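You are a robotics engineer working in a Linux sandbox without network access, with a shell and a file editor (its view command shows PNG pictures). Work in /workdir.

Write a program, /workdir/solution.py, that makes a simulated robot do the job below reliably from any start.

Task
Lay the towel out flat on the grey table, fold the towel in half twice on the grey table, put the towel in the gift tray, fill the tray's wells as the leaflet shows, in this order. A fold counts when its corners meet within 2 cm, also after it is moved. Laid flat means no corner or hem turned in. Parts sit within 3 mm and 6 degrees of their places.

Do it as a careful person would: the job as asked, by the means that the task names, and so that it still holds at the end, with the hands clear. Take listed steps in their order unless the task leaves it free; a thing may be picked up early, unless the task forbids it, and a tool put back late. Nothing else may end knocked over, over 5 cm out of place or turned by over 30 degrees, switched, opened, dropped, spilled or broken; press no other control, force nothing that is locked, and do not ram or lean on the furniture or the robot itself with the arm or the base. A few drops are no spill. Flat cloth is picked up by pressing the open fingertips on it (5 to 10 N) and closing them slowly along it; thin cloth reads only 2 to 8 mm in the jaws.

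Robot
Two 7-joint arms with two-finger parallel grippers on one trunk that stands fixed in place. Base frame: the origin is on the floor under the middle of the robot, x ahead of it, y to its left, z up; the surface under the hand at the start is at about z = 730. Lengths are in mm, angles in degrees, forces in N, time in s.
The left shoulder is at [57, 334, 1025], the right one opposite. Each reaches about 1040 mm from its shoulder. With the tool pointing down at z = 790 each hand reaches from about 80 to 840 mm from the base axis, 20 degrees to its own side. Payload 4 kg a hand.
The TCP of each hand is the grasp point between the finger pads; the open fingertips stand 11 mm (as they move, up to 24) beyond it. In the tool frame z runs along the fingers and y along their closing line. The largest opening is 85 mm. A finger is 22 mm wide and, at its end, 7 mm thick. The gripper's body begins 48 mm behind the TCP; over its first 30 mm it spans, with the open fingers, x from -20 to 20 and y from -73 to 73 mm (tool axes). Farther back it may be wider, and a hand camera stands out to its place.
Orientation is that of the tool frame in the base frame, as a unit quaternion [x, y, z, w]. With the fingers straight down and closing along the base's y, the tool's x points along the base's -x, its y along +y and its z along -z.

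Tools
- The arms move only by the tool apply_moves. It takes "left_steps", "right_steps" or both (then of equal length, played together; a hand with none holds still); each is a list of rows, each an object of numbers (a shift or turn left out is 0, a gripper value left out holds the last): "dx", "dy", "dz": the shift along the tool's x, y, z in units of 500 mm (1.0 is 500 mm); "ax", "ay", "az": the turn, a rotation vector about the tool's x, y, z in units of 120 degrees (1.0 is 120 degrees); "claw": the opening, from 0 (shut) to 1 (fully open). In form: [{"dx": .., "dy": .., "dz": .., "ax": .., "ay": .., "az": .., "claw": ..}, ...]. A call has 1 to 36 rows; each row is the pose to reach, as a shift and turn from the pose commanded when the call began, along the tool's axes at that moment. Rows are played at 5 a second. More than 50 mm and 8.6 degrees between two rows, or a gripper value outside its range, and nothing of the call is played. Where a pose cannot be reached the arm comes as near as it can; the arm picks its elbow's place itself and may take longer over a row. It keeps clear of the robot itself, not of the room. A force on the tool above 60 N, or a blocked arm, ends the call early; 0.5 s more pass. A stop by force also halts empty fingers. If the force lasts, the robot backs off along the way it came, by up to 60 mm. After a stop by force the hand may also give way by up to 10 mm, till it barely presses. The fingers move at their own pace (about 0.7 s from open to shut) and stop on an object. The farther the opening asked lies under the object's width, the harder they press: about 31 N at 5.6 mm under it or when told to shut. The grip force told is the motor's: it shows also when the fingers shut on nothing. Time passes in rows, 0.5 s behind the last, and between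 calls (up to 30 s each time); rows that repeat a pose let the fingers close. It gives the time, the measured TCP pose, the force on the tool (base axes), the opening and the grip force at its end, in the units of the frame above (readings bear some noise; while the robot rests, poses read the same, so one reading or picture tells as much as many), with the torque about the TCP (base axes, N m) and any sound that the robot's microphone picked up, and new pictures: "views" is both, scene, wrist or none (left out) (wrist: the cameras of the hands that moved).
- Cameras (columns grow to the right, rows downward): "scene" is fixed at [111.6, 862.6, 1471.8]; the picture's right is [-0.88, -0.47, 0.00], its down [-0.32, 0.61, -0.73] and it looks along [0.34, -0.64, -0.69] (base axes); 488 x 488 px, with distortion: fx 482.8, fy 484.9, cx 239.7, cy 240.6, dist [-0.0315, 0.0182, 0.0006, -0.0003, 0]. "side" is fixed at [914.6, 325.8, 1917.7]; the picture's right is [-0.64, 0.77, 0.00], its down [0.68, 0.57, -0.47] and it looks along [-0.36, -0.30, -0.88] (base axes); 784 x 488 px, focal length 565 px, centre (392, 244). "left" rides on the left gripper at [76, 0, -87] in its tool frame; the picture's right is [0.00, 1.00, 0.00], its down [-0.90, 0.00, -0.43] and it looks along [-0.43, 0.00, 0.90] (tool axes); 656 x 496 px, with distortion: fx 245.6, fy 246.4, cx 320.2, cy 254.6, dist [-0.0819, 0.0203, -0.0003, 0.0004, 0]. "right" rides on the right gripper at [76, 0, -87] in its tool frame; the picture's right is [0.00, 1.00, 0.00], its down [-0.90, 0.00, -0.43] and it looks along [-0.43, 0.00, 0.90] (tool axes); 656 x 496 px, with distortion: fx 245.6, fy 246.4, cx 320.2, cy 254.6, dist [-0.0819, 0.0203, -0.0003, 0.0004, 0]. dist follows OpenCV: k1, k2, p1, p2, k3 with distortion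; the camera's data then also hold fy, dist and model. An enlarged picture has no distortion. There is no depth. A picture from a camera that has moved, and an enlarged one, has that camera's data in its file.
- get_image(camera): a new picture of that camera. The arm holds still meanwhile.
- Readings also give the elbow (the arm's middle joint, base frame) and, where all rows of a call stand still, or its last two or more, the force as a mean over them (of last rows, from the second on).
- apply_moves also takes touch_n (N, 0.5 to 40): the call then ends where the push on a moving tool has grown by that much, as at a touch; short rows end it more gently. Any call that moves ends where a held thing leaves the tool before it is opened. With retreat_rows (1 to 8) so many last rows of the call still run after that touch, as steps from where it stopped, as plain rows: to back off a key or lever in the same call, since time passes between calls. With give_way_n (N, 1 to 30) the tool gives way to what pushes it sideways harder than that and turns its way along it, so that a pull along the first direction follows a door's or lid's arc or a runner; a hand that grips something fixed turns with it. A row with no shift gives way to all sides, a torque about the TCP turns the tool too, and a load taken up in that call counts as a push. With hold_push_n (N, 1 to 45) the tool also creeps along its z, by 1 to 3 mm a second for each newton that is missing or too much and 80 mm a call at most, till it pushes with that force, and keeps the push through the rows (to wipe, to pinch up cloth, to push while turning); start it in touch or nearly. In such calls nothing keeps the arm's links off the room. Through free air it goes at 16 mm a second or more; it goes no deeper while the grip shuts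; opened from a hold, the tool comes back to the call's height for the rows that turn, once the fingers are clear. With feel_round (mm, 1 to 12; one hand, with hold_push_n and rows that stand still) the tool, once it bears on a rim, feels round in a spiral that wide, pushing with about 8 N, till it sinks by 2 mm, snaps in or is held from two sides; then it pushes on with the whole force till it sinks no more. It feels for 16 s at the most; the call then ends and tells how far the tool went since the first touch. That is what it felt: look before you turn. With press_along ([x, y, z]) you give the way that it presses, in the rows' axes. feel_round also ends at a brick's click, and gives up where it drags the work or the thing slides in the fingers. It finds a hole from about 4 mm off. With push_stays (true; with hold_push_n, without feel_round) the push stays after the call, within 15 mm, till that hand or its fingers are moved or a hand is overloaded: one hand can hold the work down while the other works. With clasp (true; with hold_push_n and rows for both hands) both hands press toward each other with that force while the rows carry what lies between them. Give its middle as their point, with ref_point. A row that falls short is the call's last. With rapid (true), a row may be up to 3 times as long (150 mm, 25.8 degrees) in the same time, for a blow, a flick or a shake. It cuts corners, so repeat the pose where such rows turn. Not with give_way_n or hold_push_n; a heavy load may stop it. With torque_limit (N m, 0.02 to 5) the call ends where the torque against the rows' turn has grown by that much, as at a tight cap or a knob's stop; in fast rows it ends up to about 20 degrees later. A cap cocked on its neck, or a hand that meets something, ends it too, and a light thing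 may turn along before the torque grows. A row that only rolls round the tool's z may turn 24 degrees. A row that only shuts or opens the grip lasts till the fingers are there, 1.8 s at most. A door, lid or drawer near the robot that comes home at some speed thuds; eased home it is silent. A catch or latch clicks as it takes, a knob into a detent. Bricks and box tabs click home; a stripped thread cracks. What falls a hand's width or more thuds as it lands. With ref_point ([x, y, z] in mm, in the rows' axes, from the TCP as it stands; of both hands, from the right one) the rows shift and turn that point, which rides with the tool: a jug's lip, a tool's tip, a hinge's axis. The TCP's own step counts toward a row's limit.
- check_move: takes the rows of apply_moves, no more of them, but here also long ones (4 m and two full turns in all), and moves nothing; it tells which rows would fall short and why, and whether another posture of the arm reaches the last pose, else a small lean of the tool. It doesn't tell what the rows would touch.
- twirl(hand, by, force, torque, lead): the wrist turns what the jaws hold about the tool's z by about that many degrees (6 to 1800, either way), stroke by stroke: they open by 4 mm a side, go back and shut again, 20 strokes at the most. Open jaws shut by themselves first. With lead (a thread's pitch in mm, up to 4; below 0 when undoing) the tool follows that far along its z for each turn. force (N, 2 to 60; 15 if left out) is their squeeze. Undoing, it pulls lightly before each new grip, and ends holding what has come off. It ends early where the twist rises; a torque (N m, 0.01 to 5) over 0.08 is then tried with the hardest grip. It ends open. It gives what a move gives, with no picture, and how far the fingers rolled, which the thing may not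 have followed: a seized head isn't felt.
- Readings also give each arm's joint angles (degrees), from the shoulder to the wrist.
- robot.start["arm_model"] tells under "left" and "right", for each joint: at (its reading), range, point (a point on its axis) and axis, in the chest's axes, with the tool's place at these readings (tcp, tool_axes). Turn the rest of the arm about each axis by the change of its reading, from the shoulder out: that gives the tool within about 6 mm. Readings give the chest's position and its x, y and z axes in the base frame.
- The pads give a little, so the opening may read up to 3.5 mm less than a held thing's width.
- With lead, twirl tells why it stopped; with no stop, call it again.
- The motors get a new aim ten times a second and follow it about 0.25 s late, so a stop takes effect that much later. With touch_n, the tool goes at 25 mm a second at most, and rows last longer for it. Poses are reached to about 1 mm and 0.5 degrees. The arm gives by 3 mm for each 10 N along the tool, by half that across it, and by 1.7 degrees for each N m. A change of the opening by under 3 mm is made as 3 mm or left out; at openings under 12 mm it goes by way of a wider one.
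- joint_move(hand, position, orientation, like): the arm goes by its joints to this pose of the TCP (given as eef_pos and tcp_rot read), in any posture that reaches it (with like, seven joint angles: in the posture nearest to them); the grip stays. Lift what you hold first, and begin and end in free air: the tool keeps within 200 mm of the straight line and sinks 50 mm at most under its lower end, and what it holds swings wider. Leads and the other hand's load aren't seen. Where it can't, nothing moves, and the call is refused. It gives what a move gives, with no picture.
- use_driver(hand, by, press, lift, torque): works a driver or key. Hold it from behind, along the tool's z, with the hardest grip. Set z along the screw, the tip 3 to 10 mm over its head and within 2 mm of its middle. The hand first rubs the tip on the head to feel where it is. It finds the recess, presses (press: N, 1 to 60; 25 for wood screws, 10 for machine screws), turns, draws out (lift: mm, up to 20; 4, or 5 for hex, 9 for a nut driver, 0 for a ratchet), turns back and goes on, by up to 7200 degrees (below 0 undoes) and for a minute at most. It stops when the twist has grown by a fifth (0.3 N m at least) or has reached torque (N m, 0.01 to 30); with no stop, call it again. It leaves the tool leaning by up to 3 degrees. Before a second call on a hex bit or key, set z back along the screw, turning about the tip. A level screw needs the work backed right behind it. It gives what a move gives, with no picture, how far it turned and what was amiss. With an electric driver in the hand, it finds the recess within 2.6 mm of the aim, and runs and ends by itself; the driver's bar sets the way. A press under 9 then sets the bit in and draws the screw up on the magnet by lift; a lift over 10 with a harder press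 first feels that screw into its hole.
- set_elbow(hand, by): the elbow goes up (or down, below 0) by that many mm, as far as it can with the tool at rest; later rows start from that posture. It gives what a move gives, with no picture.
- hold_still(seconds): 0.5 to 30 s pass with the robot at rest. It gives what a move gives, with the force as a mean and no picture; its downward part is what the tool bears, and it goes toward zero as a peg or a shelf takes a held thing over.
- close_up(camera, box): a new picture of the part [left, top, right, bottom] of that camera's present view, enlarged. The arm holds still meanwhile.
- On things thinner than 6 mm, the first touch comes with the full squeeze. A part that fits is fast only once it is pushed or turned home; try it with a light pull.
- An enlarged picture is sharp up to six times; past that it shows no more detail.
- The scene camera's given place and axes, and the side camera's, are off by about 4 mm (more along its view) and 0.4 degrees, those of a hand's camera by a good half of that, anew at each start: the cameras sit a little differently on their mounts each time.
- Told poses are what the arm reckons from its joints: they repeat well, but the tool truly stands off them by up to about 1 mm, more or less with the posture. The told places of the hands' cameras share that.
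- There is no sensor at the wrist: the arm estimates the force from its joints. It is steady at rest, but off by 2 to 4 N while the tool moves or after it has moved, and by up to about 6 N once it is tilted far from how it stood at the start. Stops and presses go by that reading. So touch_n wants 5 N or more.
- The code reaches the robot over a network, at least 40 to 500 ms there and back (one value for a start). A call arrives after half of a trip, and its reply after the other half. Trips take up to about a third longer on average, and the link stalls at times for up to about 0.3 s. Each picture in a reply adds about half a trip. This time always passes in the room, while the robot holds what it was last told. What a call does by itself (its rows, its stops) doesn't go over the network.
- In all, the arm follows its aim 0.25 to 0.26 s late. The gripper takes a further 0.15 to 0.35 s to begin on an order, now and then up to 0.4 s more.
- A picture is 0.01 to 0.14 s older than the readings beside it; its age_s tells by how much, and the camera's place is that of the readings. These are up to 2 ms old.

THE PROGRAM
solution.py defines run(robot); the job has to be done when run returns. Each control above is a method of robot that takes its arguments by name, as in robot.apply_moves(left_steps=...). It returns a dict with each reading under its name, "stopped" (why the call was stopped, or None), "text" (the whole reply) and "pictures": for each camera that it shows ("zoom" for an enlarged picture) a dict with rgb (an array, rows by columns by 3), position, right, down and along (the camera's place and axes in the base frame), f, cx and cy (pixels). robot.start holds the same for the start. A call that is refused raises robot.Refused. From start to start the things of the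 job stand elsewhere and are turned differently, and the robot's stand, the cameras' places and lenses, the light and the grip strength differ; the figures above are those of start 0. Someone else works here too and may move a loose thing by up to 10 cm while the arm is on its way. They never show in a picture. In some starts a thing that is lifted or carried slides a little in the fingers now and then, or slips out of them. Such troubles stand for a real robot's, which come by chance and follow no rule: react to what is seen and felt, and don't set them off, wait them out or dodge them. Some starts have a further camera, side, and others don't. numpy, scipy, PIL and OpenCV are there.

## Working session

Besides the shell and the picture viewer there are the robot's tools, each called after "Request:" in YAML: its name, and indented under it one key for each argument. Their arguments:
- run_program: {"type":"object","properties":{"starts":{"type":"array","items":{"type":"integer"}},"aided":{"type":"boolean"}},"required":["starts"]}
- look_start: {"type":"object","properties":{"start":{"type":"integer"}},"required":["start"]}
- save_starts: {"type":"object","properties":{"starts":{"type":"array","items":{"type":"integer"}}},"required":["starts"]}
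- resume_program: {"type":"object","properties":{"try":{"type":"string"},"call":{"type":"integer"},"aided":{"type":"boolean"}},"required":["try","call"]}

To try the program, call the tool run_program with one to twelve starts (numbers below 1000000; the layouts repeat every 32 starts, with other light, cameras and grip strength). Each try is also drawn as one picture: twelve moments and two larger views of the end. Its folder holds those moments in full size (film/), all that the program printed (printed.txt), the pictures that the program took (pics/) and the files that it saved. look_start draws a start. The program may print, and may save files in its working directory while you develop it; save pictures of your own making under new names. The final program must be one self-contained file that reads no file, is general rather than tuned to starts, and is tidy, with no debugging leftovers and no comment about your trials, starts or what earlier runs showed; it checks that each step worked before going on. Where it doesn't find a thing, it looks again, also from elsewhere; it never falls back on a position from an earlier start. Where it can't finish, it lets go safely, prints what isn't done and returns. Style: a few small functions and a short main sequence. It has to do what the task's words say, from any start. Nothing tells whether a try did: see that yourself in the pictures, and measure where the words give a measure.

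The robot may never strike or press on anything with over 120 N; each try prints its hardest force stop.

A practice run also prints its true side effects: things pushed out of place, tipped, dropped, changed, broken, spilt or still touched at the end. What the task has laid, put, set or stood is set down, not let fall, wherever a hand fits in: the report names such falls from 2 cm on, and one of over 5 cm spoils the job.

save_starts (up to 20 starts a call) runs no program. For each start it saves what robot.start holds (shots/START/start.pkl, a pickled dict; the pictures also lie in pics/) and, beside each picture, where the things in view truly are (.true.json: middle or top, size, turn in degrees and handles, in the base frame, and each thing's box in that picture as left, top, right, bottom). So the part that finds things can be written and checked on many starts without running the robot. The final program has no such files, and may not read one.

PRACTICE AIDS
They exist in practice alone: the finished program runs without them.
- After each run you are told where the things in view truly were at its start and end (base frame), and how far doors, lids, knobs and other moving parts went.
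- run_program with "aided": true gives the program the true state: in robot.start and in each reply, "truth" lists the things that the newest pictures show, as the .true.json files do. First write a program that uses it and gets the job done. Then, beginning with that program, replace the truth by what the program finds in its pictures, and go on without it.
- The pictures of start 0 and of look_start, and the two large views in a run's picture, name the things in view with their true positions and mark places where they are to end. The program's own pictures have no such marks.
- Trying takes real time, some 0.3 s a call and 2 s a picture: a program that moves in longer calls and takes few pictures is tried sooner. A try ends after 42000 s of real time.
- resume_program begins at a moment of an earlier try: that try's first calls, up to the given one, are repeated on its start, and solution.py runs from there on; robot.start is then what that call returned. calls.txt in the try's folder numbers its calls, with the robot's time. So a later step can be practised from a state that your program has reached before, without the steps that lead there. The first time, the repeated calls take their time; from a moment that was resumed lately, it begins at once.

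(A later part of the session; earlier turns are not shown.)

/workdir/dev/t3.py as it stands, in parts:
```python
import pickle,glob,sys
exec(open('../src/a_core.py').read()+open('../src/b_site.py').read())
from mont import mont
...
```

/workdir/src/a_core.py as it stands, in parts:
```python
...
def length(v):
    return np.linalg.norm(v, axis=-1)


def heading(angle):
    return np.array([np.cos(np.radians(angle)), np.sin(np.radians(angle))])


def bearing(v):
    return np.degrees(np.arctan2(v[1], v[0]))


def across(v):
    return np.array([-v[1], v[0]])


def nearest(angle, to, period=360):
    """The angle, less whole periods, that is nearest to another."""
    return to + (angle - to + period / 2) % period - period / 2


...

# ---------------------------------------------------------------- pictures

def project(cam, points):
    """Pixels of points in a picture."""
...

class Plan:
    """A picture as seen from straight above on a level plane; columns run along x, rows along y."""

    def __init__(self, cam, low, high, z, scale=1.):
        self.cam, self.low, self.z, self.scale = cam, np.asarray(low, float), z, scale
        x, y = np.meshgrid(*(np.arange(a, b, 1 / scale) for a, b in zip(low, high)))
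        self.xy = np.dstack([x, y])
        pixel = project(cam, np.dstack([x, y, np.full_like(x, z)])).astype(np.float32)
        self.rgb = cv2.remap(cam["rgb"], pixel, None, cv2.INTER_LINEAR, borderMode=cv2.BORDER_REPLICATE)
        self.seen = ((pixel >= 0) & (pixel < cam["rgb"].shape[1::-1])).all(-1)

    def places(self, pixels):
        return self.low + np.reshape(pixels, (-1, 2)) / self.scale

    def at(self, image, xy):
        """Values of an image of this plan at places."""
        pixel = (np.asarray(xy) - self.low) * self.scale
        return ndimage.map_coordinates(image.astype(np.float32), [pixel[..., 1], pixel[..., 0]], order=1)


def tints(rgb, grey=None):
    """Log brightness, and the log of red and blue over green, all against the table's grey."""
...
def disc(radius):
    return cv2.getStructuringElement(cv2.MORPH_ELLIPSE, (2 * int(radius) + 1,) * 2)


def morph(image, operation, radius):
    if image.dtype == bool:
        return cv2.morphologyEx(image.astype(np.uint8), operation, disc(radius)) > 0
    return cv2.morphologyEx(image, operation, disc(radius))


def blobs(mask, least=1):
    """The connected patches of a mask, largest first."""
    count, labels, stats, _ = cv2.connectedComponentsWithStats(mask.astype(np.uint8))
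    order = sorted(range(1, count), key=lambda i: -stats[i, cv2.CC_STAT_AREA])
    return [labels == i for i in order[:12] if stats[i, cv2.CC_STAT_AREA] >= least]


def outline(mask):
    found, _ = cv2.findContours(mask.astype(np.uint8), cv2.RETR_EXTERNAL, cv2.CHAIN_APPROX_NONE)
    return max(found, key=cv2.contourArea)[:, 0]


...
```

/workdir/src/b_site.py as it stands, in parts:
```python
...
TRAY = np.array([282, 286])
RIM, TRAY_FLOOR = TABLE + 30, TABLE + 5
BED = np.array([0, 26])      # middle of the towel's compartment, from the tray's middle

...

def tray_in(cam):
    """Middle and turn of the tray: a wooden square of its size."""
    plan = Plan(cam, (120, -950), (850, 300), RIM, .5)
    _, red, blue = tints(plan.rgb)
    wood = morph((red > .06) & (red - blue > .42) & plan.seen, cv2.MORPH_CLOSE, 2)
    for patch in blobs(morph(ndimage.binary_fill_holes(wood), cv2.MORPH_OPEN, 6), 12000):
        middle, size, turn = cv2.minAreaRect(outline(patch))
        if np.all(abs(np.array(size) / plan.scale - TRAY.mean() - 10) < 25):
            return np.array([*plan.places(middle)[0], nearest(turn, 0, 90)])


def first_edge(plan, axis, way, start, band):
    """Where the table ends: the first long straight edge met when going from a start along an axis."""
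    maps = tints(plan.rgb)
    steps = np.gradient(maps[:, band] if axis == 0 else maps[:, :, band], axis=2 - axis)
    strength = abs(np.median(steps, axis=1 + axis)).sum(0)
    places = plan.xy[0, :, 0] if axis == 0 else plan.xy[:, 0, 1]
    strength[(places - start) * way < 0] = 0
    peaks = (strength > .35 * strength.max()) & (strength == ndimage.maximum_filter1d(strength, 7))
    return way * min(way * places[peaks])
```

View /workdir/dev/m.png

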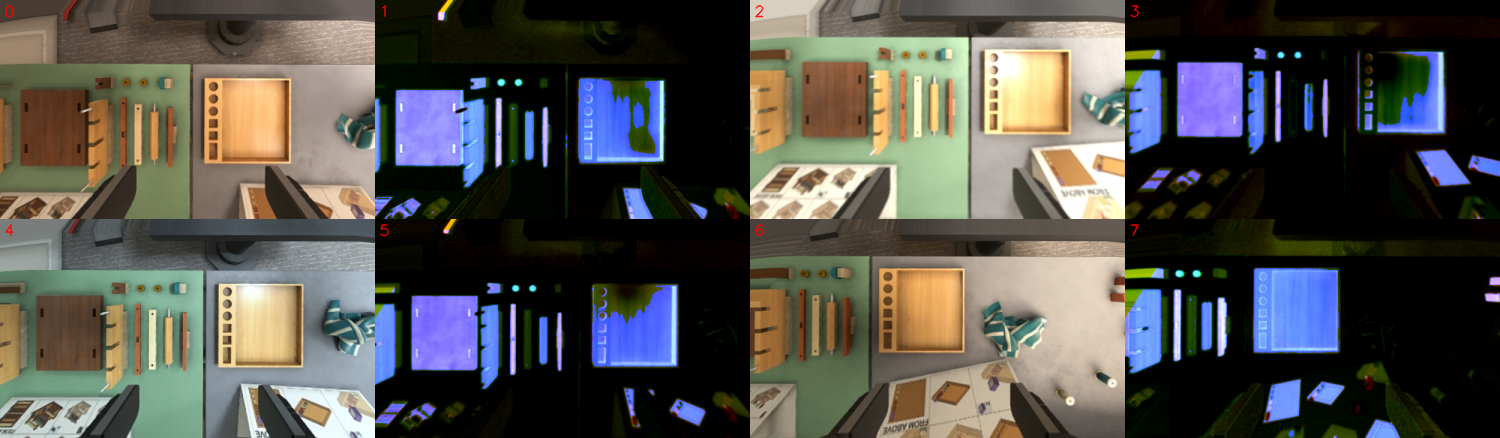

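```bash
cd /workdir/src; python3 - <<'E'
s=open('b_site.py').read()
a=s.index('def tray_in'); b=s.index('def first_edge')
s=s[:a]+'''def well_rim(k):
    """Points on a well's rim, from the tray's middle, with their outward normals."""
    name, x = WELLS[k]
    half = np.array(SIZE[name][:2]) / 2 + .5
    if name in SPOOLS:
        normals = heading(np.arange(0, 360, 9)).T
        return (x, WELL_ROW) + half * normals, normals
    sides = [(n, t) for n in (X, Y, -X, -Y) for t in np.linspace(-.8, .8, 10)]
    return np.array([(x, WELL_ROW) + half * (n + t * across(n)) for n, t in sides]), np.array([n for n, _ in sides])


def tray_in(cam, low, high):
    """Rough middle and turn of the tray within a rectangle, with the match: a wooden square with a row of holes."""
    plan = Plan(cam, low, high, RIM, .5)
    bright, red, blue = tints(plan.rgb)
    wood, best = np.clip(red - blue, 0, .35) * plan.seen, (0, None)
    for turn in range(-24, 25, 3):
        x, y = np.meshgrid(np.arange(-170, 171, 2), np.arange(-170, 171, 2))
        x, y = np.moveaxis(np.dstack([x, y]) @ turning(turn), -1, 0)
        square = (abs(x) < TRAY[0] / 2) & (abs(y) < TRAY[1] / 2)
        strip = (abs(x) < TRAY[0] / 2 - 4) & (abs(y - WELL_ROW) < 24)
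        holes = sum(length(np.dstack([(x - at) / SIZE[name][0], (y - WELL_ROW) / SIZE[name][1]])) < .55
                    for name, at in WELLS)
        match = cv2.matchTemplate(wood, square.astype(np.float32), cv2.TM_CCOEFF_NORMED)
        pattern = (strip * (holes[strip].mean() - holes)).astype(np.float32)
        match += np.clip(cv2.matchTemplate(bright, pattern, cv2.TM_CCORR) / (pattern ** 2).sum(), 0, .3) * 2
        _, score, _, at = cv2.minMaxLoc(match)
        if score > best[0]:
            best = score, np.array([*(plan.places(at)[0] + 170), turn])
    return best


def fit_wells(cam, tray, first=0):
    """The tray's middle and turn from the rims of the empty wells, with their contrast."""
    rims, normals = map(np.vstack, zip(*(well_rim(k) for k in range(first, len(WELLS)))))
    middle, bright = rims.mean(0), tints(cam["rgb"], np.ones(cam["rgb"].shape[:2], bool))[0]

    def contrast(v, gap):
        ring = [v[:2] + (rims - middle + side * normals) * (1 + v[3] / 100) @ turning(v[2]).T for side in (gap, -gap)]
        outer, inner = (shades(cam, bright, xy, RIM) for xy in ring)
        return np.tanh(6 * (outer - inner)).mean()

    v = np.array([*(tray[:2] + turning(tray[2]) @ middle), tray[2], 0])
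    for gap in (5, 2, .8):
        v = maximise(lambda u: contrast(u, gap), v, gap / 2)
    return np.array([*(v[:2] - turning(v[2]) @ middle), v[2]]), contrast(v, 1.5)


'''+s[b:]
s=s.replace('''BED = np''','''SPOOLS = ("teal", "yellow", "cream")
SIZE = {"cedar": (28, 28, 44), "soap": (54, 26, 45), **{name: (30, 30, 46) for name in SPOOLS}}
WELL_ROW = -114              # the leaflet's wells, from the tray's middle, in the order of filling
WELLS = (("teal", -112.5), ("yellow", -71.5), ("cream", -30.5), ("cedar", 9.5), ("cedar", 48.5), ("soap", 100.5))
BED = np''')
open('b_site.py','w').write(s)
s=open('a_core.py').read()
s=s.replace('''def nearest(''','''def turning(angle):
    return np.array([heading(angle), heading(angle + 90)]).T


def nearest(''')
s=s.replace('''class Plan:''','''def shades(cam, image, xy, z):
    """Values of an image made from a picture, at places on a level plane."""
    pixel = project(cam, np.column_stack([xy, np.broadcast_to(z, len(xy))]))
    return ndimage.map_coordinates(image, pixel.T[::-1], order=1, mode="nearest")


class Plan:''')
s=s.replace('''# ---------------------------------------------------------------- pictures''','''def maximise(score, start, step):
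    options = {"initial_simplex": np.vstack([start, start + step * np.eye(len(start))]), "xatol": .02, "maxfev": 400}
    return optimize.minimize(lambda v: -score(v), start, method="Nelder-Mead", options=options).x


# ---------------------------------------------------------------- pictures''')
open('a_core.py','w').write(s)
E
cat > /workdir/dev/t2.py <<'E'
import pickle,glob,sys,time
exec(open('../src/a_core.py').read()+open('../src/b_site.py').read())
A=[]
for s in [1,2,3,6,8,11,12,13,15,17,23,27]:
    d=pickle.load(open(f'../runs/016_start{s}/sr.pkl','rb')); tab=np.array([t for t in d['truth'] if t['name']=='grey table'][0]['top'][:2])
    t0=time.time(); sc,t=tray_in(d['pic'],(120,-980),(850,330)); t1=time.time()
    c=pickle.load(open(f'../runs/016_start{s}/wells.pkl','rb'))['pic']
    f,k=fit_wells(c,t); t2=time.time()
    one=[fit_wells(c,f,i) for i in (3,5)]
    print(s,round(sc,2),(t[:2]-tab-[-140,-330]).round(),t[2].round(1),(f[:2]-tab-[-140,-330]).round(1),f[2].round(2),round(k,2),[((o[0]-f).round(1),round(o[1],2)) for o in one],'%.1f %.1f'%(t1-t0,t2-t1))
    W=WELLS; r=[]
    for i in range(6):
        WELLS=W[:i+1]; o,_=fit_wells(c,f,i); p=lambda o:o[:2]+turning(o[2])@[W[i][1],WELL_ROW]; r.append(p(o)-p(f))
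    WELLS=W; A.append(r)
print(np.mean(A,0).round(2).T,np.std(A,0).round(2).T)
E
cd /workdir/dev; python3 t2.py
```

```text
1 1.57 [-3. -5.] 0.0 [-2.2 -0.5] -0.24 0.99 [(array([ 0.5, -0.1,  0.1]), np.float32(0.99)), (array([ 1. ,  0.2, -0.2]), np.float32(0.98))] 0.1 0.0
2 1.54 [ 1. -5.] 0.0 [-3.7  1.5] -0.21 1.0 [(array([ 1.3, -0.1,  0.1]), np.float32(0.99)), (array([ 0.4, -1.5,  0.8]), np.float32(0.99))] 0.1 0.0
3 1.57 [-5. -3.] 0.0 [-1.8  1.8] 0.05 0.99 [(array([-0. , -0.2,  0.1]), np.float32(0.99)), (array([-2.3, -2.2,  1.1]), np.float32(0.98))] 0.1 0.0
6 1.57 [-1. -5.] 0.0 [-2.3 -1.2] -0.15 0.99 [(array([-0.1, -0.1,  0.1]), np.float32(0.99)), (array([-0.1,  0.1, -0. ]), np.float32(0.99))] 0.1 0.0
8 1.55 [-3. -3.] 0.0 [-4.9  2. ] 0.07 0.99 [(array([ 0.3, -0.2,  0.2]), np.float32(0.99)), (array([ 0.8,  0.1, -0. ]), np.float32(0.98))] 0.1 0.0
11 1.29 [ 3. -3.] 0.0 [-0.4  0.8] -0.21 0.98 [(array([ 0.1, -0.1,  0. ]), np.float32(0.98)), (array([ 0.1, -0.1, -0. ]), np.float32(0.97))] 0.1 0.0
12 1.56 [-1.  3.] 0.0 [-2.   2.7] -0.17 0.99 [(array([ 0.2, -0.1,  0. ]), np.float32(0.99)), (array([ 0.2, -0. , -0. ]), np.float32(0.99))] 0.1 0.0
13 1.52 [ 1. -9.] 0.0 [-1.5 -2. ] -0.24 0.99 [(array([-0.5, -0.2,  0.1]), np.float32(0.99)), (array([-1.9, -0.8,  0.4]), np.float32(0.99))] 0.1 0.0
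15 1.51 [-3.  1.] 0.0 [-2.9  2.7] -0.07 1.0 [(array([ 0.4, -0.1,  0.1]), np.float32(1.0)), (array([ 0.7,  0. , -0. ]), np.float32(0.99))] 0.1 0.0
17 1.48 [-1. -3.] 0.0 [-3.1 -0.9] -0.15 1.0 [(array([ 0.8, -0. , -0. ]), np.float32(1.0)), (array([ 1.3,  0.4, -0.3]), np.float32(1.0))] 0.1 0.0
23 1.53 [-3.  1.] 0.0 [-4.7  1.1] -0.03 0.99 [(array([-0. , -0.2,  0.1]), np.float32(0.99)), (array([-1. , -0.9,  0.5]), np.float32(0.99))] 0.1 0.0
27 1.56 [-1.  1.] 0.0 [0.  3.8] -0.26 0.99 [(array([ 0.6, -0.1,  0.1]), np.float32(0.99)), (array([ 0.4, -0.6,  0.4]), np.float32(0.99))] 0.1 0.0
[[-0.06 -0.41 -0.68  0.11  0.86  0.4 ]
 [-0.08 -0.06 -0.07 -0.12 -0.06 -0.08]] [[0.67 0.41 0.16 0.14 0.41 0.76]
 [0.05 0.04 0.05 0.05 0.08 0.08]]
```

```bash
cd /workdir; for r in 013 014 015; do echo "== $r"; sed -n '/^def run/,$p' runs/${r}_start0/solution.py | head -40; done; grep -h "towel\|STOP" runs/013_start0/printed.txt runs/014_start0/printed.txt | cut -c1-170; grep -rh STOP runs/*/printed.txt | cut -c1-260 | sort | uniq | head
```

```text
== 013
def run(robot):
    b = Bot(robot)
    view(b,'a0',(490,95))
    c=corners(b)
    zoom_at(b,'right',c[0],150,'a1')
    zoom_at(b,'right',c[3],150,'a2')
    u,v,a=frame(c[3],c[2])
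    L=c[3,:2]-u*12+v*30; R=c[2,:2]+u*12+v*30
    b.go(left=([*L,900],down(90)),right=([*R,900],down(-90)))
    pinch(b,w=46,left=(L,down(a+90)),right=(R,down(a-90)))
    half=np.linalg.norm(L-R)/2; y=95
    P=lambda *q:dict(left=[([x,y+half,z],down(90)) for x,z in q],right=[([x,y-half,z],down(-90)) for x,z in q])
    path(b,**P((480,900),(600,1050),(670,1055))); tw(b); rd(b,'left');rd(b,'right')
    zoom_at(b,'side',[600,90,900],700,'a3')
    path(b,**P((640,1000),(450,830),(390,785),(370,765),(365,757))); tw(b)
    zoom_at(b,'side',[480,90,730],700,'a4')
    b.play({h:[(*b.cmd[h],50)] for h in b.cmd}); tw(b)
    path(b,**P((365,850)))
    view(b,'a5',(490,95)); tw(b)
== 014
def run(robot):
    b = Bot(robot)
    c=corners(b)
    u,v,a=frame(c[0],c[1])
    L=c[0,:2]-u*40-v*30; R=c[1,:2]+u*40-v*30
    b.go(left=([*L,850],down(0)),right=([*R,850],down(0)),claw=30)
    P=lambda *q:dict(left=[([L[0]+x,L[1],z],None) for x,z in q],right=[([R[0]+x,R[1],z],None) for x,z in q])
    path(b,**P((0,760),(0,754.5)));rd(b,'left');rd(b,'right')
    path(b,**P((60,754.5)),step=10);rd(b,'left');rd(b,'right'); tw(b)
    path(b,**P((60,850)))
    view(b,'a0',(520,95)); c=corners(b)
    u,v,a=frame(c[0]+c[3],c[1]+c[2])
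    L=c[0,:2]-u*14-v*146; R=c[1,:2]+u*14-v*146
    b.go(left=([*L,900],down(90)),right=([*R,900],down(-90)))
    pinch(b,w=56,left=(L,down(a+90)),right=(R,down(a-90)))
    half=np.linalg.norm(L-R)/2; y=95
    P=lambda *q:dict(left=[([x,y+half,z],Ry(t)@down(90)) for x,z,t in q],right=[([x,y-half,z],Ry(t)@down(-90)) for x,z,t in q])
    path(b,**P((540,915,0))); tw(b); rd(b,'left');rd(b,'right')
    zoom_at(b,'side',[520,90,800],700,'a1')
    path(b,**P((510,880,0),(420,790,-20),(380,760,-30),(360,755,-30))); tw(b)
    zoom_at(b,'side',[480,90,730],700,'a2')
    b.play({h:[(*b.cmd[h],30)] for h in b.cmd}); tw(b)
    path(b,**P((340,800,-30),(340,850,0)))
    view(b,'a3',(490,95)); tw(b)
== 015
def run(robot):
    b = Bot(robot); h='left'
    c=corners(b)
    u,v,a=frame(c[0]+c[3],c[1]+c[2])
    M=c.mean(0)[:2]-v*68
    b.go(left=([*M,900],down(a)),right=([400,-250,1000],down(0)))
    pinch(b,w=64,z=752,left=(M,down(a)))
    b.shot('left','a0')
    path(b,left=[([*M,860],None)]); tw(b)
    zoom_at(b,'side',[*M,800],500,'a1')
    path(b,left=[([*M,975],None)]); tw(b)
    zoom_at(b,'side',[*M,850],500,'a2')
    P=lambda *q:dict(left=[([x,M[1],z],Ry(t)@down(90)) for x,z,t in q])
    path(b,**P((590,975,0))); tw(b)
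    zoom_at(b,'side',[590,M[1],850],500,'a3')
    path(b,**P((560,935,0),(420,795,-20),(370,762,-30),(340,757,-30))); tw(b)
    b.grip(h,30); tw(b)
    path(b,**P((320,800,-30),(320,850,0)))
    view(b,'a4',(450,95),size=400); tw(b)
   towel [[625.0, 257.0, 731.0], [641.0, -96.0, 731.0], [353.0, -111.0, 734.0], [350.0, 299.0, 748.0]] 0.94 753.0
   towel [[676.0, 297.0, 781.0], [666.0, -107.0, 778.0], [664.0, -111.0, 1016.0], [662.0, 302.0, 1016.0]] 0.13 1044.0
   towel [[613.0, 306.0, 735.0], [620.0, -105.0, 731.0], [375.0, -113.0, 730.0], [348.0, 302.0, 731.0]] 0.89 756.0
   towel [[613.0, 305.0, 734.0], [620.0, -105.0, 731.0], [393.0, -111.0, 731.0], [325.0, 291.0, 734.0]] 0.9 753.0
   towel [[613.0, 305.0, 734.0], [620.0, -105.0, 731.0], [383.0, -108.0, 731.0], [325.0, 291.0, 734.0]] 0.91 756.0
   towel [[613.0, 305.0, 734.0], [620.0, -105.0, 731.0], [383.0, -108.0, 731.0], [325.0, 291.0, 734.0]] 0.91 756.0
   towel [[668.0, 304.0, 732.0], [681.0, -105.0, 731.0], [385.0, -117.0, 734.0], [372.0, 293.0, 738.0]] 1.0 738.0
   towel [[667.0, 304.0, 732.0], [680.0, -104.0, 731.0], [385.0, -117.0, 734.0], [372.0, 293.0, 738.0]] 0.99 738.0
   towel [[544.0, 294.0, 759.0], [547.0, -105.0, 780.0], [555.0, -119.0, 766.0], [534.0, 290.0, 757.0]] 0.12 904.0
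   towel [[534.0, 294.0, 734.0], [521.0, -115.0, 735.0], [518.0, -120.0, 731.0], [522.0, 291.0, 731.0]] 0.45 774.0
   towel [[533.0, 294.0, 735.0], [521.0, -115.0, 735.0], [518.0, -120.0, 731.0], [522.0, 291.0, 731.0]] 0.49 770.0
   towel [[533.0, 294.0, 735.0], [521.0, -115.0, 735.0], [518.0, -120.0, 731.0], [522.0, 291.0, 731.0]] 0.49 761.0
STOP stopped in row 11 (right hand): the force on the tool changed by as much as was asked; the commanded pose now lies on the row's line, as far along as the tool got
STOP stopped in row 3 (right hand): the held thing left the tool; the commanded pose is now the measured one
```

```bash
cd /workdir/src; cat > d_seeparts.py <<'E'
# ---------------------------------------------------------------- seeing the parts

class Part:
    """A spool, block or soap bar: its middle, the bearing of its first side, and its sides with the upright one last."""

    def __init__(self, kind, xy, turn, size, threads=()):
        self.kind, self.xy, self.turn, self.size, self.threads = kind, xy, turn, size, list(threads)

    @property
    def name(self):
        return max(SPOOLS, key=self.threads.count) if self.threads else self.kind


def onto(cam, points, z):
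    """Where points appear on a level plane."""
    rays = points - cam["position"]
    return cam["position"][:2] + rays[:, :2] * (z - cam["position"][2]) / rays[:, 2:]


def fit_block(plan, patch, kind):
    """The block, standing or lying, whose outline best covers a patch."""
    ways = heading(np.arange(0, 360, 7.5))
    ring = plan.places(outline(patch))
    extent, fits = (ring @ ways).max(0), []
    for size in {tuple(np.roll(SIZE[kind], k)) for k in range(3)}:
        box = np.array(list(itertools.product((-.5, .5), (-.5, .5), (0, 1)))) * size

        def misfit(v):
            corners = np.column_stack([v[:2] + box[:, :2] @ turning(v[2]).T, TABLE + box[:, 2]])
            return np.append((onto(plan.cam, corners, plan.z) @ ways).max(0) + v[3] - extent, 2 * v[3])

        turn = min(range(0, 180, 6), key=lambda a: abs(misfit(np.array([*ring.mean(0), a, 0]))).sum())
        fit = optimize.least_squares(misfit, [*ring.mean(0), turn, 0], loss="soft_l1", f_scale=.5)
        fits.append((abs(fit.fun).mean() + .5 * (size != SIZE[kind]), Part(kind, fit.x[:2], fit.x[2], size)))
    return min(fits, key=lambda fit: fit[0])


def blocks_in(cam, low, high):
    plan = Plan(cam, low, high, TABLE + 22, 1.5)
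    _, red, blue = tints(plan.rgb)
    colours = {"cedar": (red > .15) & (blue < 0) & (-blue < 1.3 * red), "soap": (blue > .12) & (red > .04)}
    for kind, mask in colours.items():
        for patch in blobs(morph(morph(mask & plan.seen, cv2.MORPH_CLOSE, 2), cv2.MORPH_OPEN, 1), 900):
            error, part = fit_block(plan, patch, kind)
            if error < 3:
                yield part


def thread_of(plan, xy):
    """The colour of a standing spool's thread, if the camera sees past its flange."""
    facing = bearing(plan.cam["position"][:2] - xy)
    points = np.array([[*(xy + 12 * heading(facing + a)), TABLE + z] for a in (-30, 0, 30) for z in range(8, 36, 3)])
    places = onto(plan.cam, points, plan.z)
    places = places[length(places - xy) > 18]
    if len(places) < 6:
        return []
    red, blue = (np.median(plan.at(image, places)) for image in tints(plan.rgb)[1:])
    return ["teal" if red < -.12 else "yellow" if blue < -.5 else "cream"]


def spools_in(cam, low, high):
    """Standing spools, known by the dark bore in their bright flange."""
    plan = Plan(cam, low, high, TABLE + SIZE["teal"][2], 2)
    bright, red, blue = tints(plan.rgb)
    smooth = cv2.GaussianBlur(bright, (0, 0), 1.5)
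    ring = np.zeros((45, 45), np.uint8)
    cv2.circle(ring, (22, 22), 19, 1, 5)
    flange = cv2.erode(smooth, ring)
    depth = (flange - smooth) * (flange > -.25) * (cv2.dilate(abs(red), ring) < .2) * (cv2.dilate(blue, ring) < .15)
    for row, column in np.argwhere((depth > .18) & (depth == cv2.dilate(depth, disc(24))) & plan.seen):
        around = np.s_[max(row - 14, 0):row + 15, max(column - 14, 0):column + 15]
        weight = np.clip(flange[row, column] - depth[row, column] / 2 - smooth[around], 0, depth[row, column] / 4)
        xy = np.average(plan.xy[around].reshape(-1, 2), axis=0, weights=weight.ravel())
        yield Part("spool", xy, 0, SIZE["teal"], thread_of(plan, xy))


def parts_in(cam, low, high):
    return [*spools_in(cam, low, high), *blocks_in(cam, low, high)]


E
cat > /workdir/dev/t4.py <<'E'
import pickle,glob,sys,time
exec(''.join(open(f'../src/{n}.py').read() for n in('a_core','b_site','d_seeparts')))
for s in [1,2,3,6,8,11,12,13,15,17,23,27]:
  for n in ('parts','sl'):
    d=pickle.load(open(f'../runs/016_start{s}/{n}.pkl','rb')); tab=np.array([t for t in d['truth'] if t['name']=='grey table'][0]['top'][:2])
    T=[t for t in d['truth'] if any(k in t['name'] for k in('spool','cedar','soap'))]
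    t0=time.time(); P=parts_in(d['pic'],tab+[-340,110],tab+[260,525]); o=[]; used=set()
    for p in P:
        i=min(range(len(T)),key=lambda i:length(p.xy-T[i]['centre'][:2])); t=T[i]; e=length(p.xy-t['centre'][:2])
        if e>15: o.append('FALSE %s %s'%(p.name,(p.xy-tab).round())); continue
        used.add(i); ok=p.name in t['name']
        o.append('%s%s %.0f'%(p.name[:2],'' if ok else '!!',e)+('' if p.kind=='spool' else '/%.0f'%nearest(p.turn-t['yaw'],0,90)+('' if p.size==SIZE[p.kind] else 'LY')))
    print(s,n[:2],', '.join(o),[T[i]['name'][:5] for i in range(len(T)) if i not in used] or '','%.1f'%(time.time()-t0))
E
cd /workdir/dev; python3 t4.py
```

```text
1 pa ye 3, sp 1, cr 2, ce 4/-1, ce 3/-1, so 4/1  0.5
1 sl sp 3, te 1, cr 1, ce 2/-2, ce 3/-2, so 4/0  0.4
2 pa te 1, sp 2, ye 2, ce 1/-1, ce 1/0 ['soap '] 0.4
2 sl cr 5, ce 3/-8, ce 2/21LY ['soap ', 'teal ', 'yello'] 0.4
3 pa cr 1, sp 1, ye 1, ce 2/-0, ce 1/0, so 1/-1  0.4
3 sl FALSE cream [ 33. 232.], cr 2, te 1, ye 1, ce 2/-1, ce 1/2, so 2/-2  0.5
6 pa cr 4, te 4, ye 3, ce 3/-1, ce 3/2 ['soap '] 0.5
6 sl ce 4/-2 ['cedar', 'soap ', 'teal ', 'yello', 'cream'] 0.3
8 pa cr 1, FALSE spool [-176.  377.], ye 2, te 2, ce 1/-1, so 1/0 ['cedar'] 0.4
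8 sl cr 2, sp 2, te 2, ce 3/-1, ce 0/0, so 3/-0  0.4
11 pa te 3, cr 3, ye 5, ce 4/-1, ce 3/1, so 3/1  0.4
11 sl te 3, cr 3, ce 4/-2, ce 4/-2, so 3/-2 ['yello'] 0.4
12 pa ye 1, te 3, cr 3, ce 7/9LY, so 2/2 ['cedar'] 0.4
12 sl sp 3, so 1/11 ['cedar', 'cedar', 'teal ', 'yello'] 0.3
13 pa cr 3, ye 3, te 3, ce 3/-2, ce 3/-0, so 3/1  0.4
13 sl cr 3, ye 4, te 4, ce 4/2, ce 4/-1, so 4/0  0.4
15 pa cr 4, cr!! 4, ye 5, ce 4/-0, ce 4/1, so 4/-1  0.5
15 sl cr 5, te 5, sp 5, ce 4/5, ce 4/0, so 5/-1  0.4
17 pa sp 1, te 1, ce 1/-0, ce 1/-0, so 2/-0 ['cream'] 0.4
17 sl cr 1, ye 1, te 1, ce 1/-1, ce 1/-1, so 2/3  0.4
23 pa cr 3, te 4, ce 1/-1, ce 0/-0, so 2/-0 ['yello'] 0.4
23 sl cr 5, ye 7, te 5, ce 3/0, ce 2/-1, so 4/2  0.5
27 pa te 1, ye 1, ce 1/0, ce 0/-0, so 2/-1 ['cream'] 0.4
27 sl te 1, cr 3, cr!! 0, ce 1/1, ce 2/44LY, so 1/1  0.4
```

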